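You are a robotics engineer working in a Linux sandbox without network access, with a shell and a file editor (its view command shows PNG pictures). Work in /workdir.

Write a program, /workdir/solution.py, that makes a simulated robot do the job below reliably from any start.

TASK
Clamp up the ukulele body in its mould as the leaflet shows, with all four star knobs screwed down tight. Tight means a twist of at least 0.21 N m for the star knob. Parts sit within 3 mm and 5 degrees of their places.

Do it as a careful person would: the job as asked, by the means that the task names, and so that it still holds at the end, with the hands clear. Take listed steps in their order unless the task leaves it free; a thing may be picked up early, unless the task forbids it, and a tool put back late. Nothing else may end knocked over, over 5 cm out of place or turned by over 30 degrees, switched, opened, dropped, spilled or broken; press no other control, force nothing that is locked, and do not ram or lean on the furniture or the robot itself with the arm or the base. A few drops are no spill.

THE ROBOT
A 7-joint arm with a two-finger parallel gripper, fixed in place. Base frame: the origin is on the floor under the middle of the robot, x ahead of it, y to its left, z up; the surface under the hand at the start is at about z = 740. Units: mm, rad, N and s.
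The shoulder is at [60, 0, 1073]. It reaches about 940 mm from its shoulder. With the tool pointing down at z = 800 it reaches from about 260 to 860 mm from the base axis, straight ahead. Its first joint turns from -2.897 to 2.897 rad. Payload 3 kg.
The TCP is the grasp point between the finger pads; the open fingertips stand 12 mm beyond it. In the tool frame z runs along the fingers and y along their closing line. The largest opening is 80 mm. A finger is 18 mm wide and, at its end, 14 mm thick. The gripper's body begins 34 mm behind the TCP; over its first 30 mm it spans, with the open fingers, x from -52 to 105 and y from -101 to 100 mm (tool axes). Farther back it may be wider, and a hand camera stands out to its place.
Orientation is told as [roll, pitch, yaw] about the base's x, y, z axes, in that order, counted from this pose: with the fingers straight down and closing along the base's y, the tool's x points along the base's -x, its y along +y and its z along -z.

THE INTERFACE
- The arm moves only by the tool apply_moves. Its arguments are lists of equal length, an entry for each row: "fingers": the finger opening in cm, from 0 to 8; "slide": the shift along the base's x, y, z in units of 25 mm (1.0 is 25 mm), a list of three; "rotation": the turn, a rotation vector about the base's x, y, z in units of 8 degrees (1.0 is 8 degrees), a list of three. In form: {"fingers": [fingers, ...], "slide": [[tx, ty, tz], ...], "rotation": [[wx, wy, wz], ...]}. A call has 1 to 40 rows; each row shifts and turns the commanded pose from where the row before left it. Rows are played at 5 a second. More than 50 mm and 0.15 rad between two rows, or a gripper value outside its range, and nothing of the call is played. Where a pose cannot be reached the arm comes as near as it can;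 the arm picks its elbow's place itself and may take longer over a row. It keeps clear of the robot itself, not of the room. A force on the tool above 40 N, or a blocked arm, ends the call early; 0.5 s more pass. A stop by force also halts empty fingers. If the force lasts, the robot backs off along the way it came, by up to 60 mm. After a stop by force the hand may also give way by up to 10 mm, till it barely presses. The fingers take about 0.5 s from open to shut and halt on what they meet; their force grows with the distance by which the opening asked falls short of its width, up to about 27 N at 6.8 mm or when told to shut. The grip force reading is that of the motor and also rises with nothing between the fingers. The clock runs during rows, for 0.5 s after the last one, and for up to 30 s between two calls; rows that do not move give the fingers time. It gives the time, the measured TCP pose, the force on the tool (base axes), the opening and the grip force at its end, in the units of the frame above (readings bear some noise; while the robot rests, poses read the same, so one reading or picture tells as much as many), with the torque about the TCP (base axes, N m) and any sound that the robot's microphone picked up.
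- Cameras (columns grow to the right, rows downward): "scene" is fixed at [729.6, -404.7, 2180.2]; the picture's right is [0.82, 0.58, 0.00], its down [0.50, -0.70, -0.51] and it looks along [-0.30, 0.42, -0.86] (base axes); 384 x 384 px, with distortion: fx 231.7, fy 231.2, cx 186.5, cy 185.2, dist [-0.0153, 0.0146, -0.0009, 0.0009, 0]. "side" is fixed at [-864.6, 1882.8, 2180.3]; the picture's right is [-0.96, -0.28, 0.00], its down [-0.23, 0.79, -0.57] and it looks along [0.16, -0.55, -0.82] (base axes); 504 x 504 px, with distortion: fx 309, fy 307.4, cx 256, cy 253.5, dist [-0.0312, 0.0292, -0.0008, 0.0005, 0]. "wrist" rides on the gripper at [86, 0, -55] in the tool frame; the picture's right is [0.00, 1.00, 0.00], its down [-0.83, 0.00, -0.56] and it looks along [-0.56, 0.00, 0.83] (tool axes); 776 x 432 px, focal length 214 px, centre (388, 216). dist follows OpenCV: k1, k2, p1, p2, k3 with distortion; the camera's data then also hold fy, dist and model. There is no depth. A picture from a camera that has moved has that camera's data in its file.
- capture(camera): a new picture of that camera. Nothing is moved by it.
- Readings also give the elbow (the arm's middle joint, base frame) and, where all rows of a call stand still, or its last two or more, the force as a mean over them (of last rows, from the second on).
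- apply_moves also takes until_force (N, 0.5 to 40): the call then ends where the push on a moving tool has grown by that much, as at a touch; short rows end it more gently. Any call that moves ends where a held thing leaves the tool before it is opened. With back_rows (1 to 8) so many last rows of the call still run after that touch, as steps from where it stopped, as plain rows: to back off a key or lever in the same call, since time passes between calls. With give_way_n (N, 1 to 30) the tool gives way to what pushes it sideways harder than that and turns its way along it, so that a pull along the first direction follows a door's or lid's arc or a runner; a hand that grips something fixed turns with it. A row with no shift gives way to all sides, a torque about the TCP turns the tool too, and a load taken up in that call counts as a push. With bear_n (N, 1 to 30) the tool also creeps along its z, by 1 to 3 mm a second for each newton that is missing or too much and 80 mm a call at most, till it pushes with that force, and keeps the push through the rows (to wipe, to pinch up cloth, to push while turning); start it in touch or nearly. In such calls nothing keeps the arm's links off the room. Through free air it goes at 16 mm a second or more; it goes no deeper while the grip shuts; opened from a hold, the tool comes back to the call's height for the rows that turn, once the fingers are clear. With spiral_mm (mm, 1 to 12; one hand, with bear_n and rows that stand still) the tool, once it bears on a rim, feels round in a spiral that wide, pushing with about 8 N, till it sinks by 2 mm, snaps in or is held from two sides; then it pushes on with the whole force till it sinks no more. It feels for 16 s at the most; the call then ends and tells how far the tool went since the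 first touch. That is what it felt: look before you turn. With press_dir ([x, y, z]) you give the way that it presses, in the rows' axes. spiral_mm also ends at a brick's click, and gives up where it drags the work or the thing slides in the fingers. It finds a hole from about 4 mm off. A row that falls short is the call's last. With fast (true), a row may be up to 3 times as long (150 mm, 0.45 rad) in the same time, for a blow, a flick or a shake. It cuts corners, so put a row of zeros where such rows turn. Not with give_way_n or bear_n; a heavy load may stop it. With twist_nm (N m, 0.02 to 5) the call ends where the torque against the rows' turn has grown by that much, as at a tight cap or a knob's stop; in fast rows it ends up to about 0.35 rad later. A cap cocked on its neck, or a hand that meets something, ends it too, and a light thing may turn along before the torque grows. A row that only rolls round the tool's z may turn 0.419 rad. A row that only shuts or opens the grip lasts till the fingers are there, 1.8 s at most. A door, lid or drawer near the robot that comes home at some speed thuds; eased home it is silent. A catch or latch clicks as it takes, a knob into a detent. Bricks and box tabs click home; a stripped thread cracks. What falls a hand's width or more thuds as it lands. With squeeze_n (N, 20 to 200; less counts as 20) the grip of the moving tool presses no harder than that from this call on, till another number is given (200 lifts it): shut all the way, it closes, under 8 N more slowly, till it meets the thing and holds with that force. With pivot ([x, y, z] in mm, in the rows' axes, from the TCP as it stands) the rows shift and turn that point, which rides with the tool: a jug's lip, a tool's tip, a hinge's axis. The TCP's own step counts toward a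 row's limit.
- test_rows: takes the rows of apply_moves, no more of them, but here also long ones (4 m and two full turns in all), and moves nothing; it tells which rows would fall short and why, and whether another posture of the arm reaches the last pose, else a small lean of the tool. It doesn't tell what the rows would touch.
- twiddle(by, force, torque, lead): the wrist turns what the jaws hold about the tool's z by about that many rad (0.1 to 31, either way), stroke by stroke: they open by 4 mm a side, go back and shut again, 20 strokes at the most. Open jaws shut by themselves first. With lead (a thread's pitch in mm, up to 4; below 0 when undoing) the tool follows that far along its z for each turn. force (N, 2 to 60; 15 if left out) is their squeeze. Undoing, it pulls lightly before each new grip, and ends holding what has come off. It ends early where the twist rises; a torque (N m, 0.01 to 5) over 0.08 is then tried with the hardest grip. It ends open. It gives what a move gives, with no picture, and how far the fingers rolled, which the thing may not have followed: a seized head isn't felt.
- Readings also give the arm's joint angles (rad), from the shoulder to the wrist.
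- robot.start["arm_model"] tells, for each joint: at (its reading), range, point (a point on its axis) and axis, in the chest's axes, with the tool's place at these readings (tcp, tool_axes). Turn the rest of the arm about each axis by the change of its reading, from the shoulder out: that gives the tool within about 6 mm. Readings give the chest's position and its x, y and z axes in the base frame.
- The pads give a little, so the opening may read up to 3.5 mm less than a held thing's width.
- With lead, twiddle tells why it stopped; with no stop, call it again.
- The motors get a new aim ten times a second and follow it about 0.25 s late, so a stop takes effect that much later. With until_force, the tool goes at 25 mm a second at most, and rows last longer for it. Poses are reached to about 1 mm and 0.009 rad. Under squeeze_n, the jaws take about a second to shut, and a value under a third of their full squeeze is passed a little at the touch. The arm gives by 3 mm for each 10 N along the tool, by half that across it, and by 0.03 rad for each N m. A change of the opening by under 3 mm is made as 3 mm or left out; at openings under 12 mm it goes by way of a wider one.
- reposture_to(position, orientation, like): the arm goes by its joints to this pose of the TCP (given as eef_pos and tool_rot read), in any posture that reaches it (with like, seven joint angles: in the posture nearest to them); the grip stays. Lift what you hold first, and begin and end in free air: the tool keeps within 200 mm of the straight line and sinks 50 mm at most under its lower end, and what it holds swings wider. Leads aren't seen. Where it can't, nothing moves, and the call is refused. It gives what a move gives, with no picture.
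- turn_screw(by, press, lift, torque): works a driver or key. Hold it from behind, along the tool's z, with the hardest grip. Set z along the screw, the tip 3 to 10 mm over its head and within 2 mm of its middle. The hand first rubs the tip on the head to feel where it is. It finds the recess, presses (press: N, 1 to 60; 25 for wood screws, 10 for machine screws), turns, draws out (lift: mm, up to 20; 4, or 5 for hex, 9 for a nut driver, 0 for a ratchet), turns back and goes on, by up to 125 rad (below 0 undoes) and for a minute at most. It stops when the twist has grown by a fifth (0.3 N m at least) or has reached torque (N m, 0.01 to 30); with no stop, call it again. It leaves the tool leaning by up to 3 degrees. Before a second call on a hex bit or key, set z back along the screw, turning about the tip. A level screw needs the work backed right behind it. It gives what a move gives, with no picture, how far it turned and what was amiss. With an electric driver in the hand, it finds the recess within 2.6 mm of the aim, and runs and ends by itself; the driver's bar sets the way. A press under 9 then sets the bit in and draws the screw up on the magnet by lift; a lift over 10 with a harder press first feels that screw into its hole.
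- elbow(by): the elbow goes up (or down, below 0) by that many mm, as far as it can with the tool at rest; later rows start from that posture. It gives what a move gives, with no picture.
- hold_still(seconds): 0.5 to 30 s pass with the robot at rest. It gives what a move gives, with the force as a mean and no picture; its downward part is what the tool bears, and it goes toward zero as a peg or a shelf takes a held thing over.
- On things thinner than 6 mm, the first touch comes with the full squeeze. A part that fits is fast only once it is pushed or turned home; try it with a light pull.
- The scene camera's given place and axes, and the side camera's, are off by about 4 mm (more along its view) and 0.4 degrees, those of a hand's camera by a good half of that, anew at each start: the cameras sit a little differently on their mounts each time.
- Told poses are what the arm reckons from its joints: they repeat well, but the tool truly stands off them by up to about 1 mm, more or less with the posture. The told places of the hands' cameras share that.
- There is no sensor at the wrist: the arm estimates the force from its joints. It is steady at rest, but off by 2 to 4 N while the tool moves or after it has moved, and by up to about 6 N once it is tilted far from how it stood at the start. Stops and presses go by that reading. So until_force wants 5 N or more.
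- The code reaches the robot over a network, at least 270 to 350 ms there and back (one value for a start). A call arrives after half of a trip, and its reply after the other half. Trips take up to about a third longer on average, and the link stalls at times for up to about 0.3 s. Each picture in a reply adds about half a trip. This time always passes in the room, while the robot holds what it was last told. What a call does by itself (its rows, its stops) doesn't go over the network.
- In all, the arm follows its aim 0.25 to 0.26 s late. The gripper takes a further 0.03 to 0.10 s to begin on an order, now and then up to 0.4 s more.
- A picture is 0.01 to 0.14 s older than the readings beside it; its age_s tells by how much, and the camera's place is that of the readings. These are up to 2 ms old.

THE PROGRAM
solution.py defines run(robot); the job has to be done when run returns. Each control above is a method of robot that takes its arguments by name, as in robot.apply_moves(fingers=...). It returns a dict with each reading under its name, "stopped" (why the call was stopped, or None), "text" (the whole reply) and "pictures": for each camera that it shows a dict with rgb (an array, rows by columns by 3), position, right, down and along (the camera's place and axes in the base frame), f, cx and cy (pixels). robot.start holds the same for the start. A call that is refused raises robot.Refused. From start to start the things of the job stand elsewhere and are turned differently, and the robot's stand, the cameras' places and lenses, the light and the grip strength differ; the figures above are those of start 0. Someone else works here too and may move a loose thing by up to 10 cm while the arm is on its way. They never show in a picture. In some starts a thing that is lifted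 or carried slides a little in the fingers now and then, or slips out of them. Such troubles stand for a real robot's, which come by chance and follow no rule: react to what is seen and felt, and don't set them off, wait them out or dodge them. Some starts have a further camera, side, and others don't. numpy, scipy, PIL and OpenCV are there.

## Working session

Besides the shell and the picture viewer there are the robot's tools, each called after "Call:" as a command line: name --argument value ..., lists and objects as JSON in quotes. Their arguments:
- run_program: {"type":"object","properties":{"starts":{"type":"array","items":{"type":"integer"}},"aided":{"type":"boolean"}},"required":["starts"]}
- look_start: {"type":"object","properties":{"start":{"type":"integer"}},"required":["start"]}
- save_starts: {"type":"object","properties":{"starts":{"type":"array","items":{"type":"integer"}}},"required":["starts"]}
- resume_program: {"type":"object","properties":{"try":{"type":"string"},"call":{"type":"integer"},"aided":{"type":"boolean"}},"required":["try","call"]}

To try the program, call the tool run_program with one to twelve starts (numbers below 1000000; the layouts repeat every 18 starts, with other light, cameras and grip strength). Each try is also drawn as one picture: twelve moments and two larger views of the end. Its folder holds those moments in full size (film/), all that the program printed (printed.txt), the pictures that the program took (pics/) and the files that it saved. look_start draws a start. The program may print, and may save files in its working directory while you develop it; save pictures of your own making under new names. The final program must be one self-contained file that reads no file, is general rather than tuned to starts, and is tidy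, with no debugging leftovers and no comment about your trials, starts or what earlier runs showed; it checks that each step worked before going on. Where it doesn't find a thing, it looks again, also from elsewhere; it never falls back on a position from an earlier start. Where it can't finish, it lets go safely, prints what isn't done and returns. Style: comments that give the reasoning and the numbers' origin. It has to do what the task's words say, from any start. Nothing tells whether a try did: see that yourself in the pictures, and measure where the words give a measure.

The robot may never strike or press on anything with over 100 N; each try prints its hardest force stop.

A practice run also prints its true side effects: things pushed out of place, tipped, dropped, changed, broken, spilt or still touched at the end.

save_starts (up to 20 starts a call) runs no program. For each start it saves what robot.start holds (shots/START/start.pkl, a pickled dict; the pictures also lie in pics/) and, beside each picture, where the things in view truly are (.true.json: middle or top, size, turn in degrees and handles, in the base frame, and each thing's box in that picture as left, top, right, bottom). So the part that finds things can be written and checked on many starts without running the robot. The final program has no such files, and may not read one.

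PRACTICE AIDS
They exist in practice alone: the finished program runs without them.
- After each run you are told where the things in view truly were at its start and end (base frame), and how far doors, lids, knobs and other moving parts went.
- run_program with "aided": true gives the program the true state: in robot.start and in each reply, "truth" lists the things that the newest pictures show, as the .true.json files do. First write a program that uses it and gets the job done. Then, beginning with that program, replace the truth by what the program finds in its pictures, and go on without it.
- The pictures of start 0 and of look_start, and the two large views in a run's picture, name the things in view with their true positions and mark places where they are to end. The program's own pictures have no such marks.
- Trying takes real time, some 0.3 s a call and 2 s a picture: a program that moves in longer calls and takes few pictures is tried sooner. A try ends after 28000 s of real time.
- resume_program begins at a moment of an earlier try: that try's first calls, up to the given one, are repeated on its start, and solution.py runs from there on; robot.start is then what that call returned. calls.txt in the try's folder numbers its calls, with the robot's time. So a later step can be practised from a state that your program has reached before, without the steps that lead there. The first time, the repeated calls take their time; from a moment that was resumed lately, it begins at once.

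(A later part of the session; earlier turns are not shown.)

```bash
cd /workdir; cat dev/e_arm.py
```

```text
# ----------------------------------------------------------------------------
# The arm: what it reaches, what it would touch, and how it is moved
# ----------------------------------------------------------------------------
class Trouble(Exception):
    """A step didn't go as meant."""


class Dropped(Trouble):
    """The part has left the fingers."""


class Stuck(Trouble):
    """Trying again won't help."""


class Chain:
    """The arm's joints, from robot.start["arm_model"]."""

    def __init__(self, start):
        model = start["arm_model"]
        chest = pose(start["chest position"], np.array(start["chest axes"]).T)
        self.rest, self.range = np.array(model["at"]), np.array(model["range"])
        self.point = carry(chest, model["point"])
        self.axis = unit(model["axis"]) @ chest[:3, :3].T
        self.tool = chest @ pose(model["tcp"], squared(np.array(model["tool_axes"]).T))
        self.twist = np.zeros((7, 4, 4))
        self.twist[:, :3] = [np.c_[np.cross(np.eye(3), a), np.cross(p, a)] for p, a in zip(self.point, self.axis)]
        self.shoulder, elbow, wrist = self.point[[0, 3, 5]]
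        self.span = np.linalg.norm(elbow - self.shoulder) + np.linalg.norm(wrist - elbow)
        self.wrist = carry(inv(self.tool), wrist)

    def slack(self, tools):
        """How far the arm is from full stretch at these poses. The wrist stands off the tool's axis,
        on whichever side the shoulder is."""
        x, y, z = np.einsum("...ij,...i->j...", tools[..., :3, :3], self.shoulder - tools[..., :3, 3])
        return self.span - np.hypot(z - self.wrist[2], np.hypot(x, y) - np.hypot(*self.wrist[:2]))

    def forward(self, q):
        """The tool's pose, and each joint's point and axis."""
        turn = (q - self.rest)[:, None, None]
        links = np.eye(4) + np.sin(turn) * self.twist + (1 - np.cos(turn)) * (self.twist @ self.twist)
        for k in range(1, 7):
            links[k] = links[k - 1] @ links[k]
        points, axes = (links[:, :3, :3] @ np.dstack([self.point, self.axis])).transpose(2, 0, 1)
        return links[6] @ self.tool, points + links[:, :3, 3], axes

    def solve(self, T, q, lift=0.0):
        """Joint angles near q that reach T, or None. `lift` draws the elbow up on the way. A joint at
        its stop is left out, which near the base swings the elbow aside, as the robot does too.
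        The last joint's stops are left to the caller."""
        low, high = np.vstack([self.range[:6] + [0.02, -0.02], [-np.inf, np.inf]]).T
        damping, elbow = 50 * np.eye(6), np.eye(7)[2]
        for _ in range(50):
            tool, points, axes = self.forward(q)
            error = gap(tool, T) * [1, 1, 1, 200, 200, 200]      # a rad counts as 200 mm
            if error @ error < 0.25:
                return q
            J, free = np.vstack([np.cross(axes, tool[:3, 3] - points).T, 200 * axes.T]), np.ones(7)
            for _ in range(2):
                inverse = (J * free).T @ np.linalg.inv((J * free) @ J.T + damping)
                step = inverse @ error - lift * free.min() * q[2] * (elbow - inverse[2] @ J)
                free = free * ~((q <= low) & (step < 0) | (q >= high) & (step > 0))
                if free.all():
                    break
            q = np.clip(q + step / max(1, np.abs(step).max() / 0.4), low, high)

    def roll_left(self, q):
        """How far the last joint is from its nearer stop."""
        return min(q[6] - self.range[6, 0], self.range[6, 1] - q[6])

    def fold_left(self, q):
        """How far the elbow is from being folded up to its stop."""
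        return self.range[3, 1] - q[3]

    def posture(self, T):
        """The elbow-up posture for T, or None. Where the elbow has to swing aside it may go either way, so
        both must do, and not by over 1.25 rad. The last joint keeps some play for an elbow that strays."""
        if self.slack(T) < 0:
            return None
        bearing = np.arctan2(T[1, 3], T[0, 3] - self.shoulder[0])
        for swing in (0.3, -0.3):
            q = np.array([bearing - swing, 0.4, swing, 1.8, 0, 0.94, 0])
            q[6] = rotvec(self.forward(q)[0][:3, :3].T @ T[:3, :3])[2]
            q = self.solve(T, q, lift=0.5)
            if q is None:
                return None
            q[6] = self.range[6].mean() + wrap(q[6] - self.range[6].mean())
            if self.roll_left(q) < 0.25 or self.fold_left(q) < 0.03 and abs(q[2]) > 1.25:
                return None
            if self.fold_left(q) > 0.1:
                break
        return q

    def balls(self, q):
        """Wrist and forearm as balls (x, y, z, radius); the forearm bulges along the wrist's axis."""
        _, points, axes = self.forward(q)
        back = unit(points[3] - points[5])
        return np.array([np.r_[points[5] + along * back + aside * axes[5], radius] for along, aside, radius in
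                         ((0, 0, 60), (0, 65, 55), (0, -65, 55), (80, 50, 55), (80, -50, 55), (170, 0, 75), (270, 0, 70))])


def hand_boxes(opening):
    """The hand as rounded boxes (x0, x1, y0, y1, z0, z1, radius) in the tool's frame."""
    half = opening / 2
    finger = [(9, 14, -6, 12), (10, 22, -17, -6), (10.5, 28, -34, -17)]      # half width, thickness, z0, z1
    return np.array([(-x, x, half, half + y, z0, z1, 0) for x, y, z0, z1 in finger]
                    + [(-x, x, -half - y, -half, z0, z1, 0) for x, y, z0, z1 in finger]
                    + [(-19, 19, -96, 96, -58, -39, 5), (-26, 26, -97, 97, -100, -62, 7),      # body
                       (-52, 0, -20, 20, -85, -45, 0), (21, 89, 0, 0, -63, -63, 17),           # its lug, the camera
                       (-30, 30, -40, 40, -130, -130, 35), (0, 0, 0, 0, -215, -150, 52)])      # flange, last joint


def nearest(points, boxes):
    """How near the points come to the rounded boxes."""
    out = np.maximum(np.maximum(boxes[:, 0:6:2] - points[:, None], points[:, None] - boxes[:, 1:6:2]), 0)
    return np.min(np.sqrt(np.einsum("ijk,ijk->ij", out, out)) - boxes[:, 6], initial=np.inf)


class Space:
    """What stands around, for telling how near the robot comes to it."""
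    ROOMY = 20.0      # larger clearances aren't told apart

    def __init__(self, mould, things):
        self.to_mould = inv(mould)
        self.cloud = np.vstack([np.zeros((0, 3))] + [carry(t.T, t.skin) for t in things])
        self.columns = np.vstack([self.cloud.T, np.ones(len(self.cloud))]).astype(np.float32, order="C")

    def level(self, points):
        """The height of the workboard or the bench under each point."""
        x, y, _ = carry(self.to_mould, points).T
        return np.where((x > BOARD_X[0]) & (x < BOARD_X[1]) & (np.abs(y) < BOARD_Y), BOARD, BENCH)

    def on_mould(self, points):
        return np.all(np.abs(carry(self.to_mould, points)[..., :2]) < MOULD[0].high[:2], -1)

    def ground(self, points):
        """The bench beyond the work isn't surveyed, so it is taken to be piled with things: low ones
        at the two ends, tall ones along the wall."""
        x, y, _ = carry(self.to_mould, points).T
        return self.level(points) + np.max([70 * (y < -550), 20 * (y > 610), 80 * (x > 440), 220 * (x > 540)], 0)

    def sunk(self, thing, T):
        """How deep a thing at T would stick in the bench, or the other things in its first prism."""
        points, depth = carry(T, thing.skin), thing.shape[0].depths(carry(inv(T), self.cloud))
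        # A point just over the workboard's edge may belong to a thing that leans on it.
        under = np.min([self.level(points + step) for step in 2.5 * np.vstack([np.eye(3)[:2], -np.eye(3)[:2]])], 0)
        return max(np.max(under - points[:, 2]), 2 * depth.max(initial=0))

    def over_ground(self, poses, boxes):
        """How far the boxes stay above the ground, for each of these poses."""
        corners = np.where(CORNERS[:, None], boxes[:, 0:6:2], boxes[:, 1:6:2]).reshape(-1, 3)
        points = (corners @ poses[:, :3, :3].transpose(0, 2, 1) + poses[:, None, :3, 3]).reshape(-1, 3)
        return np.min((points[:, 2] - self.ground(points)).reshape(len(poses), -1) - np.tile(boxes[:, 6], 8), 1)

    def boxes_clear(self, T, boxes):
        clear = self.over_ground(T[None], boxes)[0]
        if clear < 0:
            return clear
        local = inv(T)[:3].astype(np.float32) @ self.columns
        reach = boxes[:, 6:] + self.ROOMY
        low, high = np.float32([(boxes[:, 0:6:2] - reach).min(0), (boxes[:, 1:6:2] + reach).max(0)])[..., None]
        return min(clear, self.ROOMY, nearest(local[:, np.all((local > low) & (local < high), 0)].T, boxes))

    def balls_clear(self, balls):
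        under = balls[:, 2] - balls[:, 3]
        high = self.cloud[self.columns[2] > under.min() - self.ROOMY]
        away = cdist(high, balls[:, :3]) - balls[:, 3]
        return min(np.min(under - self.ground(balls[:, :3])), np.min(away, initial=self.ROOMY))

    def hand_clear(self, tool, opening):
        return self.boxes_clear(tool, hand_boxes(opening))

    def thing_clear(self, thing, T):
        return self.boxes_clear(T, np.r_[np.c_[thing.low, thing.high].ravel(), 0][None])


def between(A, B, pace=35.0, spin=0.0):
    """Poses from A (left out) to B, a row apart. The turn about the vertical is made apart from
    the rest, so that a `spin` of a whole turn can send it the other way round."""
    turn = B[:3, :3] @ A[:3, :3].T
    yaw = np.arctan2(turn[1, 0] - turn[0, 1], turn[0, 0] + turn[1, 1])
    lean, way = rotvec(rot(-Z * yaw) @ turn), B[:3, 3] - A[:3, 3]
    yaw -= spin * np.sign(yaw)
    rows = int(max(np.linalg.norm(way), 250 * (abs(yaw) + np.linalg.norm(lean))) / pace) + 1
    return [pose(A[:3, 3] + t * way, rot(Z * yaw * t) @ rot(lean * t) @ A[:3, :3])
            for t in np.arange(1, rows + 1) / rows]


class Arm:
    def __init__(self, robot):
        self.robot, self.chain = robot, Chain(robot.start)
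        self.note(robot.start)
        self.aim, self.fingers = self.tool, 80.0      # what the robot was last told
        picture = robot.start["pictures"]["wrist"]
        self.mount = Mount(picture, self.tool)
        self.first_view = View(picture, self.tool, self.opening, self.mount)

    def note(self, reply):
        self.tool = pose(reply["eef_pos"], Rotation.from_euler("xyz", reply["tool_rot"]).as_matrix() @ DOWN)
        self.joints, self.force = np.array(reply["joint angles"]), np.array(reply["force"])
        self.opening, self.reply = reply["opening"], reply

    def rest(self):
        """Waits for the arm to settle: the wrist still turns a little after a move's reply."""
        self.note(self.robot.hold_still(seconds=0.5))

    def look(self):
        self.rest()
        return View(self.robot.capture(camera="wrist")["pictures"]["wrist"], self.tool, self.opening, self.mount)

    def play(self, poses, **options):
        """Goes through the poses, a row each. Returns why the robot stopped short, if it did."""
        for first in range(0, len(poses), 40):
            rows = poses[first:first + 40]
            steps = np.array([gap(A, B) for A, B in zip([self.aim] + rows, rows)])
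            self.note(self.robot.apply_moves(fingers=[self.fingers / 10] * len(rows), slide=(steps[:, :3] / 25).tolist(),
                                             rotation=(steps[:, 3:] / deg(8)).tolist(), **options))
            self.aim = rows[-1]
            if self.reply["stopped"]:
                return self.halted()

    def halted(self):
        """Why the last call was stopped, if it was. The robot's aim is then where it stands."""
        stopped = self.reply["stopped"]
        if stopped:
            self.aim = self.tool
            if "left the tool" in stopped:
                raise Dropped("a part slipped from the fingers")
        return stopped

    def glide(self, poses):
        """Moves through free air."""
        self.landed(self.play(poses + poses[-1:] * 2))

    def landed(self, stopped):
        off, turned = apart(self.aim, self.tool)
        # A landing has a lasting error of up to 1.5 mm and a chance one of 0.3 mm. Later steps
        # are counted from where the arm truly got, less some of the chance.
        self.aim = nudged(self.aim, gap(self.aim, self.tool) * (1 if off > 0.8 or turned > 0.006 else 0.6))
        if stopped or off > 6 or turned > 0.05:
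            raise Trouble(stopped or "the arm didn't get where it was sent")

    def line(self, goal, pace=20.0):
        self.glide(between(self.aim, goal, pace))

    def creep(self, goal, pace=3.0):
        """Moves till it touches something: 8 N is twice the error of the force reading."""
        return self.play(between(self.aim, goal, pace), until_force=8)

    def set_fingers(self, opening):
        self.fingers = opening
        self.play([self.aim])

    def follows(self, poses, q, needed, space, load):
        """The posture after following the poses from q, if each is in reach and as clear as needed."""
        for T, least in zip(poses, np.broadcast_to(needed, len(poses))):
            q = self.chain.solve(T, q)
            if q is None or self.chain.roll_left(q) < 0.03 or self.clearance(T, q, space, load) < least:
                return None
        return q

    def clearance(self, T, q, space, load):
        return min(space.hand_clear(T, max(self.opening, self.fingers)), space.balls_clear(self.chain.balls(q)),
                   space.thing_clear(load, T @ load.held) if load else space.ROOMY)

    def routes(self, goal, end, space, load):
        """Ways to the goal, lowest first, that go straight up, across and straight down: the rows up, the
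        posture after them, the two ends of the way across, the rows down and the clearance that these need."""
        start = self.aim
        at_start, at_goal = self.clearance(start, self.joints, space, load), self.clearance(goal, end, space, load)
        for least, rise in itertools.product((6, 0.5), (0, 25, 55, 90, 140, 210)):
            A, B = (raised(T, max(start[2, 3], goal[2, 3]) + rise - T[2, 3]) for T in (start, goal))
            up = between(start, A)
            q = self.follows(up, self.joints, min(least, at_start - 1), space, load)
            if q is not None:
                yield up, q, B, between(B, goal), min(least, at_goal - 1)

    def by_rows(self, goal, end, space, load, inwards):
        """Rows to the goal, with the way across clear by 12 mm and bowed towards the robot by `inwards`,
        and the posture that they end in."""
        for (up, q, B, down, needed), spin in itertools.product(self.routes(goal, end, space, load), (0, 2 * np.pi)):
            across = between(up[-1], B, spin=spin)
            bow = inwards * np.sin(np.pi * np.arange(1, len(across) + 1) / len(across))
            across = [shifted(T, -by * unit(T[:3, 3] * [1, 1, 0])) for T, by in zip(across, bow)]
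            across = [T for a, b in zip(up[-1:] + across, across) for T in between(a, b, 40)]
            last = self.follows(across + down, q, [12] * (len(across) - 1) + [needed] * (len(down) + 1), space, load)
            if last is not None:
                return up + across + down, last
        return None, None

    def by_joints(self, goal, end, space, load):
        """Goes to the goal, across by the joints, if that way is clear. Tells whether it was."""
        for up, q, B, down, needed in self.routes(goal, end, space, load):
            over = self.follows(between(goal, B), end, needed, space, load)
            if over is None:
                continue
            postures = np.linspace(q, over, int(np.abs(over - q).max() / 0.06) + 2)
            way = [self.chain.forward(posture)[0] for posture in postures]
            # The robot would seek a way of its own if this one strayed by 200 mm or sank by 50.
            points = np.array([T[:3, 3] for T in way])
            strays = cdist(points, np.linspace(points[0], points[-1], 30)).min(1).max()
            if (strays < 150 and points[:, 2].min() > B[2, 3] - 35
                    and all(self.clearance(T, posture, space, load) > 15 for T, posture in zip(way, postures))):
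                say('  hop', q, over, strays)  #DBG
                self.glide(up)
                try:
                    self.note(self.robot.reposture_to(position=B[:3, 3].tolist(), like=over.tolist(),
                                                      orientation=Rotation.from_matrix(B[:3, :3] @ DOWN).as_euler("xyz").tolist()))
                except self.robot.Refused as refusal:
                    say('  REFUSED', refusal)  #DBG
                    return False
                say('  hopped', self.joints - over, gap(B, self.tool) * DEG)  #DBG
                self.aim = B
                self.landed(self.halted())
                self.glide(down)
                return True
        return False

    def travel(self, goal, space, load=None):
        """Goes to the goal by a clear way, and tells whether there was one. In rows the robot picks its own
        elbow and wrist, which wind up from move to move. Where they would end far from the posture that
        the plans expect, or can't follow, it goes by its joints."""
        end = self.chain.posture(goal)
        if end is None:
            return False
        rows, last = self.by_rows(goal, end, space, load, 0)
        if (rows is None or np.abs(last - end).max() > 0.7) and self.by_joints(goal, end, space, load):
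            return True
        # A bow leads round the leaflet, or round the robot's own base.
        for inwards in (0, 130, -80):
            rows, _ = self.by_rows(goal, end, space, load, inwards)
            if rows:
                self.glide(rows)
                return True
        return False
```

```bash
cd /workdir; cat dev/h_job.py
```

```text
# ----------------------------------------------------------------------------
# The job
# ----------------------------------------------------------------------------
# The twist that ends a stroke. The arm's torque reading strays by up to 0.2 N m, which
# still leaves more than the 0.21 N m that the task asks for.
TWIST = 0.45
LOBE = np.pi / 3


def screwed(T, angle):
    """A pose turned clockwise about the vertical through it, and sunk as a thread takes it."""
    return nudged(T, np.r_[0, 0, -PITCH * angle / (2 * np.pi), 0, 0, -angle])


class Job(Workplace):
    def __init__(self, robot):
        super().__init__(robot)
        self.grip = None      # how the load is held
        self.balked = []      # the hand's poses in which a grip has just failed

    # -- Looking ---------------------------------------------------------------
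    def refit(self, part, view, spread):
        """Corrects the pose of a part that isn't in the hand. Returns the share of it that is borne out."""
        T, share = fit([view], part.shape, part.T, spread, self.screens(view, part), (7, 5, 3, 2, 1.5),
                       max(1.2, part.radius / 40))
        say('  refit', part.name, gap(part.T, T) * DEG, share)  #DBG
        part.T = T
        return share

    def see_load(self, view):
        """Measures how the part sits in the fingers, and tells whether the picture shows that.
        It can only slide along the pads and pivot on them."""
        part, tool = self.load, view.tool
        if view.opening < self.grip.least:
            raise Dropped(f"the {part.name} is gone from the fingers")
        if self.grip.askew:
            return False
        # A curved wall may also twist a little between the pads, and a knob spin till it lies on its lobes.
        spins, play = ((0, -3, 3) if part in self.parts[:2] else [0]), 0.03
        axes, others = tool[:3, :3], self.screens(view, part)
        if part.shape is KNOB:
            spins, play, up = (0, 15, 30, 45), 0.3, (tool @ part.held)[:3, 2]
            axes = squared(np.c_[np.cross(axes[:, 1], up), axes[:, 1], up])

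        def rated(T, reaches=(6, 4, 2.5, 1.5)):
            T, share = fit([view], part.shape, T, (2, 0.4, 2, 0.03, 0.06, play), others, reaches, 1.5, axes)
            # Lines in the background may suit a wrong pose, so the less it has moved the likelier it is.
            moved = np.linalg.norm(part.strays(T, tool @ part.held), axis=1).max()
            return share - min(0.007 * moved, 0.12), T

        found = [rated(tool @ part.held), rated(tool @ part.held, (2.5, 1.5))]
        for enough, swing, travel in ((0.82, 30, 8), (0.6, 80, 16)):
            if max(rating for rating, _ in found) < enough:
                stances = [pose(R=rot(axes[:, 1] * deg(angle)) @ rot(axes[:, 2] * deg(spin)) @ tool[:3, :3]) @ part.held
                           for angle in np.arange(-swing, swing + 0.1, min(120 / part.radius, 5)) for spin in spins]
                spots = carry(tool, [(x, 0, z) for x in range(-travel, travel + 1, 2) for z in range(-6, travel + 5, 2)])
                found += map(rated, sweep([Grain(view)], part.shape, stances, spots, 2, 3))
        share, T = max(found, key=lambda fitted: fitted[0])
        say('  held', carry(inv(tool) @ T @ inv(part.held), 0 * Z), gap(part.held, inv(tool) @ T)[3:] * 57.3, share, self.arm.opening)  #DBG
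        if share > 0.45:
            part.held = inv(tool) @ T
        return share > 0.45

    def see_mould(self, view):
        """The mould as the hand sees it from here, which takes out the arm's own error of about a millimetre."""
        T, share = fit([view], MOULD, self.mould.T, (1.5, 1.5, 1, 0.003, 0.003, 0.005), self.screens(view, self.mould),
                       (3, 2, 1.5), 3)
        say('  mould', carry(T, RIM * Z) - carry(self.mould.T, RIM * Z), gap(self.mould.T, T)[3:] * 57.3, share)  #DBG
        return T

    # -- Taking and putting down -------------------------------------------------
    def planner(self, part):
        return Planner(self.arm.chain, self.space(part), part, self.mould.T @ part.seat, lambda: self.staged(part), self.balked)

    def plan(self, part):
        """The next move for a part, and the steps that make it."""
        planner = self.planner(part)
        ways = [(functools.partial(planner.way, stops=stops), (self.take, self.set_down if stops else self.seat))
                for stops in range(4 * planner.takeable(part.T))]
        for way, steps in ways + [(planner.anyhow, (self.take, self.set_down)), (planner.dragging, (self.drag,))]:
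            move = way(part.T)
            if move:
                say('plan', part.name, 'stops', getattr(way, 'keywords', {}).get('stops', getattr(way, '__name__', '')), 'cost', move.cost, 'grip', move.grip.T[:3, 3], move.grip.T[:3, 1], 'tilt', np.degrees(np.arccos(-np.array([(move.start @ move.grip.T)[2, 2], (move.end @ move.grip.T)[2, 2]]).clip(-1, 1))))  #DBG
                return move, steps
        # A new look may show it otherwise, and for want of others the failed grips get another try.
        self.balked = []
        self.lose(part, part.T)
        raise Trouble(f"can't get a grip on the {part.name}")

    def approach(self, part, move):
        """Looks at the part from close by, since it may have been moved. Returns the hand's pose for the grip."""
        part.T = move.start
        self.travel(backed(part.T @ move.grip.T, Planner.HOVER))
        share = self.refit(part, self.arm.look(), (3, 3, 1, 0.004, 0.004, 0.05))
        moved, turned = apart(move.start, part.T)
        # A dark part in the hand's shadow shows few edges; that they lie where they should is then enough.
        if share < (0.45 if moved < 2 and turned < 0.05 else 0.62):
            self.lose(part, move.start)
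            raise Trouble(f"the {part.name} isn't where it was")
        if moved > 5:
            raise Trouble(f"the {part.name} has shifted")
        return part.T @ move.grip.T

    def drag(self, part, move):
        """Slides a part under the fingertips. 3.5 mm past the touch the stretched arm presses with 5 to 10 N."""
        arm = self.arm
        arm.fingers = move.grip.width
        goal = self.approach(part, move)
        arm.line(raised(goal, 8))
        if arm.creep(raised(goal, -5), 2):
            say('  touch', gap(goal, arm.tool) * DEG)  #DBG
            pressed = raised(arm.aim, -3.5)
            arm.play([pressed] * 3)  #DBG
            say('  pressed', arm.force, gap(goal, arm.tool) * DEG)  #DBG
            arm.play([pressed] * 2 + between(pressed, move.end @ inv(move.start) @ pressed, 4))
            say('  dragged', arm.force, gap(move.end @ move.grip.T, arm.tool) * DEG, arm.joints)  #DBG
        arm.play(between(arm.aim, raised(arm.aim, 10), 5))
        arm.line(backed(arm.aim, 40))
        say('  expected', carry(inv(self.mould.T), part.centre(move.end)), (inv(self.mould.T) @ move.end)[:3, 0])  #DBG
        self.lose(part, move.end)

    def take(self, part, move):
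        """Grips a part and lifts it."""
        arm, grip = self.arm, move.grip
        arm.fingers = grip.before
        goal = self.approach(part, move)
        arm.line(backed(goal, 24))
        # A fingertip may touch the bench a little early; a part that isn't thin is still held well then.
        short = carry(inv(arm.tool), goal[:3, 3]) * [1, 0, 1] if arm.creep(goal, 4) else np.zeros(3)
        there = np.linalg.norm(short) < np.clip(min(part.high - part.low) / 2, 2, 5)
        if there:
            arm.set_fingers(0)
        say('  gripped', arm.opening, arm.force, gap(goal, arm.tool) * DEG)  #DBG
        if not (there and grip.least < arm.opening < grip.width + 3.5):
            arm.set_fingers(grip.before)
            arm.line(backed(arm.aim, 40))
            self.balked.append(goal)
            self.lose(part, part.T)
            raise Trouble(f"the fingers didn't get hold of the {part.name}")
        part.held, self.load, self.grip, self.balked = pose(short) @ inv(grip.T), part, grip, []
        if arm.creep(raised(arm.aim, 30), 5):      # it is under something
            arm.creep(backed(arm.aim, 30), 5)

    def let_go(self):
        arm, part = self.arm, self.load
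        part.T, self.load = arm.tool @ part.held, None
        arm.set_fingers(self.grip.after)
        arm.line(backed(arm.aim, 45))

    def set_down(self, part, move):
        arm, end = self.arm, move.end
        self.travel(raised(end, 30) @ inv(part.held))
        sure = self.see_load(arm.look())
        goal = end @ inv(part.held)
        goal = raised(goal, max(0.3, 0.8 - self.space().over_ground(goal[None], hand_boxes(self.grip.after))[0]))
        arm.line(raised(goal, 6 if sure else 18))
        stop = arm.creep(goal, 2.5)
        say('  set down', stop and stop[:18], arm.force, gap(goal, arm.tool) * DEG)  #DBG
        self.let_go()
        # It may have toppled.
        part.T = end
        if self.refit(part, arm.look(), (3, 3, 1, 0.02, 0.02, 0.2)) < 0.75:
            self.lose(part, end)
        else:
            part.T = self.settled(part, part.T)

    def park(self):
        """Puts the load down on a free place, whichever way it is held."""
        part = self.load
        self.arm.creep(raised(self.arm.aim, part.depth + 5), 5)
        end = self.planner(part).resting(inv(part.held), self.grip.after)
        if end is None:
            raise Stuck(f"there is no room to put the {part.name} down")
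        self.set_down(part, Move(0, self.grip, None, end))

    # -- Fitting -------------------------------------------------------------------
    def feel_down(self, goal, depth, sway):
        """Lowers the load 4 mm past the tops of its pins or the edge of its slot, `depth` above the goal.
        To find the way in, it first strokes to and fro in ever new directions, bearing with 2 to 7 N.
        Rows under 1 mm aren't played, and each is doubled for the arm to follow."""
        if sway:
            rows = [shifted(goal, Z * (depth - z) + sway * rot(Z * k * deg(155)) @ X)
                    for k, z in enumerate(np.linspace(0.5, 2.3, 15))]
            self.arm.play([T for T in rows for _ in range(2)], until_force=16)
        return self.arm.play([raised(goal, depth - 4)] * 2, until_force=8)

    def enter(self, part, seat):
        """Gets the part down its pins or into its slot, which have no lead-in. A long part that catches
        at one end pivots in the fingers without any force to be felt: a picture tells."""
        arm = self.arm
        for sway in (0, 1.0, 1.5, 1.0, 2.0, 1.5, 2.5):
            goal = seat @ inv(part.held)
            if self.space().hand_clear(raised(goal, 3), self.grip.after) < 0:
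                raise Trouble(f"the {part.name} has slid too far in the fingers")
            arm.line(raised(goal, part.depth + 3), 8)
            stop = self.feel_down(goal, part.depth, sway)
            if not self.see_load(arm.look()):
                break
            heights = part.strays(arm.tool @ part.held, seat)[:, 2]
            say('  enter', sway, stop and stop[:18], arm.force, 'heights', heights.min() - part.depth, heights.max() - part.depth, self.off(seat))  #DBG
            if heights.max() < part.depth - 1.8:
                # The fingertips reach 1.5 mm under a washer, and a knob stops at the start of its thread.
                end = raised(seat, 2.5 if part.shape is WASHER else THREAD - 2 if part.shape is KNOB else 0.5) @ inv(part.held)
                stop = arm.creep(end)
                say('  down', stop and stop[:18], arm.force, self.off(seat))  #DBG
                if apart(end, arm.tool)[0] < 4:
                    return
                heights = part.strays(arm.tool @ part.held, seat)[:, 2]
            arm.line(raised(arm.aim, max(part.depth + 2 - heights.min(), 3)), 8)
        raise Trouble(f"the {part.name} doesn't go in")

    def off(self, seat):  #DBG
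        return (np.kron(np.eye(2), self.mould.T[:3, :3].T) @ gap(seat, self.arm.tool @ self.load.held)) * DEG  #DBG

    def seat(self, part, move):
        """Brings the held part to its seat, lets go and checks that it stays there."""
        arm, first, second = self.arm, part is self.parts[0], part is self.parts[1]
        nominal = inv(self.mould.T) @ move.end
        # The spreader passes the short brace's pockets on their neck side and slides under them.
        # The second side passes the ends of the first a little wide, above the mould's rim.
        aside, height = (-24 * Y, 36) if part.shape is SPREADER else (-3 * X, 41) if second else (0 * X, None)
        hover = raised(self.mould.T @ shifted(nominal, aside), part.over) @ inv(part.held)
        if part.shape is BAR and carry(inv(self.mould.T), arm.aim[:3, 3])[0] > MOULD[0].high[0]:
            # Turned crosswise first, it can't fall into the slot beside the mould, where no finger would reach it.
            arm.travel(shifted(hover, self.mould.T[:3, :3] @ [160, -nominal[1, 3], 10]), self.space(), part)
        self.travel(hover)
        view = arm.look()
        if not self.see_load(view):
            raise Trouble(f"can't make out how the {part.name} is held")
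        M = self.see_mould(view)
        # The sides go in a little short of the mould's wall, so as not to catch on its rim.
        seat = M @ shifted(nominal, -1.5 * X if first else 0.5 * X if second else 0 * X)
        if height:
            arm.line(raised(M @ shifted(nominal, aside), height) @ inv(part.held), 8)
            arm.creep(raised(seat, height) @ inv(part.held))
        self.enter(part, seat)
        if first:
            arm.creep(M @ shifted(nominal, 0.7 * X + 0.5 * Z) @ inv(part.held))
        self.let_go()
        self.check(part, raised(M @ nominal, THREAD if part.shape is KNOB else 0))
        if part.shape is not KNOB:      # the seat itself tells best where it is
            part.T = move.end

    def check(self, part, seat):
        """A single picture mixes up height and slant, so it is asked whether it fits the part in its seat
        about as well as in any pose nearby."""
        view, left = self.arm.look(), part.T
        part.T = seat
        in_seat, seated = self.refit(part, view, (0.5, 0.5, 0.3, 0.002, 0.002, 0.2 if part.shape is KNOB else 0.005)), part.T
        part.T = left
        anywhere = self.refit(part, view, (3, 3, 3, 0.05, 0.05, 0.05))
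        say('==', part.name, in_seat, anywhere, gap(seat, seated) * DEG, gap(seat, part.T) * DEG)  #DBG
        if in_seat > max(0.55, anywhere - 0.15) and apart(seat, seated)[0] < 2.5:
            part.T, part.done = seated, True
            return
        if anywhere < 0.62:
            self.lose(part, left)
        raise Trouble(f"the {part.name} isn't in its seat")

    def install(self, part):
        """Takes a part to its seat. After any trouble it begins anew from how things then lie."""
        for attempt in range(20):
            try:
                if self.load:
                    self.park()
                if part.T is None:
                    self.hunt(part, attempt)
                if part.T is None:
                    raise Stuck(f"can't find the {part.name}")
                move, steps = self.plan(part)
                for step in steps:
                    step(part, move)
            except Stuck:
                raise
            except Trouble as trouble:
                say('TROUBLE', trouble, self.arm.opening, carry(inv(self.mould.T), self.arm.tool[:3, 3]), self.arm.reply['text'][-160:].replace('\n', ' | '))  #DBG
                if self.load and (isinstance(trouble, Dropped) or self.arm.opening < self.grip.least):
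                    self.lose(part, self.arm.tool @ part.held)
            if part.done:
                return
        raise Stuck(f"the {part.name} can't be got into its seat")

    # -- Screwing the knobs down -----------------------------------------------------
    def straddle(self, knob):
        """Brings the open fingers round a knob on its stud, where the joints have most room for a stroke.
        Returns that pose and the lobes that a stroke may pass. Near the base the elbow folds too far for an
        upright hand, so it leans, and then turns less far."""
        arm, chain, stud = self.arm, self.arm.chain, carry(self.mould.T, knob.seat[:3, 3])
        # The axis is taken halfway between the stud as surveyed and the knob as seen.
        upright = flat(*(stud + knob.T[:3, 3])[:2] / 2, knob.T[2, 3], yaw_of(knob.T))

        def room(T, lobes):
            postures = [chain.posture(screwed(T, angle)) for angle in np.linspace(0, LOBE * lobes + deg(20), 2 * lobes + 3)]
            return min(-1 if q is None else min(chain.roll_left(q), 10 * chain.fold_left(q)) for q in postures)

        for lean, lobes in ((0, 3), (24, 2), (24, 1)):
            poses = [upright @ twin @ grip.T for twin in knob.twins for grip in from_above(8 * Z, Y, 26.8, 0, {lean, -lean})[::2]]
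            goal = max([T for T in poses if T[2, 0] > -0.01], key=lambda T: room(T, lobes))      # camera up
            if room(goal, lobes) > 0.4:
                break
        arm.fingers = 40
        self.travel(raised(goal, 30))
        if arm.creep(goal, 6) and apart(goal, arm.tool)[0] > 3:
            raise Trouble("the fingers don't get round a star knob")
        return goal, lobes

    def stroke(self, begin, angle, step):
        """Turns the knob, pressing a little so that its thread takes, and goes back with open fingers.
        Tells whether the knob held back: the twist ended the stroke, or the lobes forced the jaws apart,
        which with their 15 mm lever takes 0.3 N m even of a weak grip of 20 N."""
        arm = self.arm
        most = 0.4 if begin[2, 2] < -0.999 else 0.14      # what a row may turn
        arm.set_fingers(0)
        width = arm.opening
        angles = np.linspace(0, angle, int(angle / min(step, most)) + 2)[1:]
        stopped = arm.play([raised(screwed(begin, a), -0.25 * a) for a in angles], twist_nm=TWIST)
        say('    stroke', stopped and stopped[:30], np.array(arm.reply['torque']), arm.force, arm.opening, arm.joints[[2, 3, 6]])  #DBG
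        held_back = width > 20 and ("torque" in (stopped or "") or arm.opening > width + 1.5)
        turned = wrap(yaw_of(begin @ inv(arm.tool)) - angle / 2) + angle / 2
        arm.set_fingers(40)
        arm.glide([raised(screwed(begin, a), PITCH * (a - turned) / (2 * np.pi))
                   for a in np.linspace(turned, 0, int(abs(turned) / most) + 2)[1:]])
        return held_back

    def wind(self, knob, lobes, beyond=0.0, step=0.4):
        """Turns a knob on by so many lobes, or till it holds back; after whole lobes the fingers meet its flats
        again. A last stroke may go `beyond` that. Returns whether it held back, and its height above its seat."""
        arm, (begin, most), stopped = self.arm, self.straddle(knob), False
        strokes = [LOBE * min(most, lobes - done) for done in range(0, max(lobes, 1), most)]
        strokes[-1] += beyond
        for angle in strokes:
            stopped = self.stroke(begin, angle, step)
            if stopped:
                break
            begin, knob.T = (raised(T, -PITCH * angle / (2 * np.pi)) for T in (begin, knob.T))
        view = arm.look()
        arm.line(raised(arm.aim, 30))
        others = self.screens(view, knob)
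        # It may have stayed behind, if its thread didn't take at once.
        T, share = max((fit([view], KNOB, knob.T @ flat(0, 0, z, deg(spin)), (1, 1, 2, 0.01, 0.01, 0.2), others,
                            (6, 4, 2.5, 1.5), 1.2) for spin in (0, 15, 30, 45) for z in (0, 2.5)),
                       key=lambda found: found[1])
        say('  knob', gap(self.mould.T @ knob.seat, T) * DEG, share)  #DBG
        if share < 0.55:
            raise Trouble("a star knob isn't to be seen on its stud")
        knob.T = T
        return stopped, T[2, 3] - knob.seat[2, 3]

    def run_down(self, knob):
        """Spins a knob down to just above its washer. Any further and it would lever the bar about
        the soundboard's edge, lifting the other end above the start of the thread."""
        height = knob.T[2, 3] - knob.seat[2, 3]
        for _ in range(6):
            if height < 2.2:
                return
            _, height = self.wind(knob, int(np.clip(round(6 * (height - 1.7) / PITCH), 3, 18)))
        raise Trouble("a star knob doesn't run down its thread")

    def tighten(self):
        """Goes crosswise round the knobs, half a turn at a time, till each has held back. Then each must
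        hold back a short slow stroke as well, and be seen down on its washer. Both strokes end between
        two flats, where slipping jaws show."""
        knobs = [self.parts[k] for k in (-4, -1, -3, -2)]
        loose = knobs
        for _ in range(14):
            if loose:
                loose = [knob for knob in loose if not self.wind(knob, 3, deg(20), 0.22)[0]]
                continue
            tries = [self.wind(knob, 0, deg(25), 0.06) for knob in knobs]
            loose = [knob for knob, (stopped, height) in zip(knobs, tries) if not stopped or height > 1.8]
            if not loose:
                return
        raise Trouble("a star knob doesn't come tight")

    # -- The whole -------------------------------------------------------------------
    def persist(self, step, *arguments):
        """Does a step with empty fingers, and again if it goes wrong."""
        for left in (2, 1, 0):
            try:
                return step(*arguments)
            except Trouble as trouble:
                say('TROUBLE', trouble)  #DBG
                if not left:
                    raise
                self.withdraw(40)

    def withdraw(self, height):
        """Puts down what is held, opens the fingers and lifts the hand."""
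        if self.load:
            try:
                self.park()
            except Trouble:
                # Lowered till it touches, it is at least not dropped.
                self.arm.creep(raised(self.arm.aim, BENCH - self.arm.aim[2, 3]), 5)
                self.let_go()
        self.arm.set_fingers(max(self.arm.fingers, 40))
        self.arm.creep(raised(self.arm.aim, height), 5)

    def work(self):
        self.persist(self.survey)
        self.persist(self.take_stock)
        self.assemble()

    def assemble(self):
        for part in self.parts:
            if not part.done:
                self.install(part)
            if part.shape is KNOB:
                self.persist(self.run_down, part)
        self.persist(self.tighten)
```

```bash
cd /workdir; grep -v "^  File\|^    " runs/032_start36/log.txt | tail -22 | cut -c1-260; echo ------; grep -v "^  File\|^    " runs/032_start39/log.txt | tail -22 | cut -c1-260; cat dev/x4.py
```

```text
[152 c1038 1781s]   knob [ -0.85   0.09   0.71   0.02   0.18 -60.44] 0.8
[152 c1042 1792s]     stroke None [-0.16  0.02  0.16] [0.3 6.5 5.4] 25.9 [-0.17  2.92  0.48]
[152 c1046 1801s]     stroke None [ 0.   -0.02  0.1 ] [1.8 4.7 1.9] 25.9 [-0.09  2.84  0.15]
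[153 c1051 1805s]   knob [ -0.27  -0.02  -0.05   0.42  -0.39 178.2 ] 0.8
[153 c1055 1819s]     stroke None [0.13 0.07 0.15] [-1.2  2.7  3.4] 25.9 [-0.97  2.46  0.5 ]
[154 c1060 1823s]   knob [  0.28  -0.77   0.1   -0.29  -0.03 119.39] 0.84
[154 c1064 1833s]     stroke stopped in row 11: the torque  [ 0.02  0.22 -0.26] [1.9 1.3 1.6] 25.9 [-0.55  2.47 -0.96]
[155 c1069 1837s]   knob [ 0.69 -0.52 -0.24 -0.62 -0.01 53.91] 0.84
[155 c1073 1848s]     stroke stopped in row 10: the torque  [ 0.08  0.08 -0.09] [2.2 0.5 2. ] 25.9 [-0.19  2.85  0.03]
[156 c1078 1852s]   knob [ -0.58   0.12  -0.2    0.08   0.23 -72.51] 0.85
[156 c1082 1859s]     stroke None [-0.03  0.13  0.26] [0.5 3.5 6.1] 25.9 [0.02 2.84 0.14]
[156 c1086 1868s]     stroke None [-0.13 -0.24  0.25] [-0.3  3.5  3.6] 25.9 [0.03 2.84 0.13]
[156 c1090 1875s]     stroke stopped in row 3: the torque g [ 0.31  0.06 -0.04] [2.3 0.2 1.7] 25.9 [ 0.09  2.85 -0.19]
[157 c1095 1878s]   knob [  -0.28    0.1    -0.45   -0.29    0.64 -141.56] 0.89
[157 c1099 1891s]     stroke stopped in row 13: the torque  [ 0.05  0.07 -0.32] [1.1 2.  1. ] 25.9 [-0.55  2.48  0.16]
[158 c1104 1895s]   knob [ -0.11  -0.81  -0.33  -0.35  -0.32 153.2 ] 0.84
[158 c1108 1902s]     stroke stopped in row 3: the torque g [ 0.05 -0.01 -0.15] [2.2 0.7 0.8] 25.9 [-0.03  2.47 -2.76]
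[159 c1113 1905s]   knob [ 0.94 -1.02 -0.43 -0.54  0.02 47.36] 0.84
[159 c1117 1916s]     stroke None [ 0.04 -0.24  0.47] [-0.5  2.2  2.8] 25.9 [ 0.03  2.88 -0.29]
[159 c1119 1917s] Traceback (most recent call last):
Refused: row 1 steps farther than a row can; nothing moved

------
[106 c771 1351s]     stroke None [-0.33  0.16 -0.1 ] [-3.2  3.5  4.1] 25.8 [-0.06  2.88  0.16]
[107 c776 1356s]   knob [ -1.64  -0.35   1.37   0.01  -0.39 100.15] 0.9
[107 c780 1370s]     stroke None [-0.38  0.01 -0.1 ] [-4.7  2.2  3.3] 25.8 [0.16 2.8  0.19]
[107 c784 1382s]     stroke None [-0.38  0.06  0.08] [-6.1  1.1  6.4] 25.8 [ 0.22  2.79 -0.14]
[108 c789 1387s]   knob [  -1.37   -1.09    1.44    0.17   -0.57 -139.91] 0.89
[108 c793 1402s]     stroke None [-0.13  0.05 -0.11] [-7.1  4.2  3.9] 25.8 [-0.67  2.49  1.14]
[109 c798 1407s]   knob [-0.65 -1.38  1.32 -0.71 -0.17 99.55] 0.93
[109 c802 1421s]     stroke None [-0.23  0.14  0.02] [-10.7   1.1   4.1] 25.8 [-0.54  2.44  0.77]
[110 c807 1426s]   knob [  0.33  -1.13   0.6   -0.97  -0.36 139.  ] 0.92
[110 c811 1436s]     stroke None [-0.2   0.25 -0.21] [-0.6  3.2  2.9] 25.8 [-0.1   2.88  0.16]
[110 c815 1446s]     stroke None [-0.22  0.03 -0.25] [-6.8  0.7  0.3] 25.8 [-0.09  2.88  0.17]
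[110 c819 1457s]     stroke None [-0.02  0.07 -0.2 ] [ 3.1  1.9 -1.4] 25.8 [-0.12  2.91  0.32]
[111 c824 1462s]   knob [ -2.3    0.08   0.68   0.09  -0.53 140.2 ] 0.93
[111 c828 1474s]     stroke None [-0.27 -0.05 -0.06] [-6.7  8.3  4. ] 25.8 [0.12 2.84 0.35]
[111 c832 1485s]     stroke None [-0.06  0.17  0.18] [-3.   7.2  4.1] 25.8 [0.17 2.78 0.03]
[112 c837 1490s]   knob [ -1.26  -0.67   1.03   0.24  -0.42 -99.87] 0.9
[112 c841 1504s]     stroke None [ 0.1  -0.13 -0.19] [-9.5  3.2  3.4] 25.8 [-0.76  2.49  0.41]
[113 c846 1510s]   knob [-0.42 -1.03  0.5  -0.71 -0.25 79.59] 0.91
[113 c850 1523s]     stroke stopped in row 14: the torque  [ 0.22  0.25 -0.21] [-1.   0.1  0. ] 25.8 [-0.56  2.44  0.39]
[113 c852 1525s] Traceback (most recent call last):
Refused: row 1 steps farther than a row can; nothing moved



import pickle, time, traceback, base64, zlib
LOG=[]; STATES=[]; OUT=open('log.txt','w'); DEG=np.array([1,1,1,57.3,57.3,57.3]); CALLS=[0]; T0=time.time()
np.set_printoptions(precision=2,suppress=True,linewidth=200)
STATE=None
def say(*a):
    print(f'[{len(LOG)} c{CALLS[0]} {time.time()-T0:.0f}s]',*[round(float(x),2) if isinstance(x,(float,np.floating)) else x for x in a],file=OUT,flush=True)
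class Counted:
    def __init__(s,r): s._r=r; s.start=r.start; s.Refused=r.Refused
    def __getattr__(s,n):
        f=getattr(s._r,n)
        def g(**k):
            CALLS[0]+=1; r=f(**k); t=r.get('text','')
            if r.get('stopped') and not any(x in r['stopped'] for x in ('torque',)): say('   STOP',n,r['stopped'][:150],r.get('eef_pos'),r.get('force'))
            for line in t.split('\n'):
                if line.startswith(('sound','heard','micro')): say('   SOUND',line[:100])
            return r
        return g
def logged(w):
    arm=w.arm
    def look():
        arm.rest(); r=arm.robot.capture(camera='wrist'); v=View(r['pictures']['wrist'],arm.tool,arm.opening,arm.mount)
        LOG.append(dict(pic=r['pictures']['wrist'],tool=arm.tool,opening=arm.opening,truth=r.get('truth'),q=arm.joints,parts=[(p.T,p.held if p is w.load else None) for p in w.parts],done=[p.done for p in w.parts],call=CALLS[0],leaflet=w.leaflet.T)); return v
    arm.look=look
def restored(robot):
    S=pickle.loads(zlib.decompress(base64.b64decode(STATE))); r=Counted(robot); CALLS[0]=S['call']
    r.start=dict(S['start'],**{k:v for k,v in robot.start.items() if k!='pictures'}); r.start['chest position']=S['start']['chest position']; r.start['chest axes']=S['start']['chest axes']
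    w=Job(r); w.arm.mount.T=S['mount']; w.mould.T=w.board.T=w.rests.T=S['M']; w.leaflet.T=S['leaflet']; w.arm.fingers=w.arm.opening
    for p,(T,H),d in zip(w.parts,S['parts'],S['done']):
        p.T,p.done,p.held=T,d,H; p.last_seen=w.mould.T@flat(0,420 if p.shape is KNOB else -280,BOARD)
        if H is not None: w.load=p; w.arm.fingers=0
    return w
def main(w):
    (w.work if STATE is None else w.assemble)(); w.withdraw(100); print('done')
def run(robot):
    cv2.setNumThreads(1)
    w=Job(Counted(robot)) if STATE is None else restored(robot); logged(w)
    try: main(w)
    except Exception: say(traceback.format_exc()); print(traceback.format_exc()[-300:])
    finally:
        pickle.dump(dict(log=LOG,M=w.mould.T,mount=w.arm.mount.T),open('close.pkl','wb'))
```

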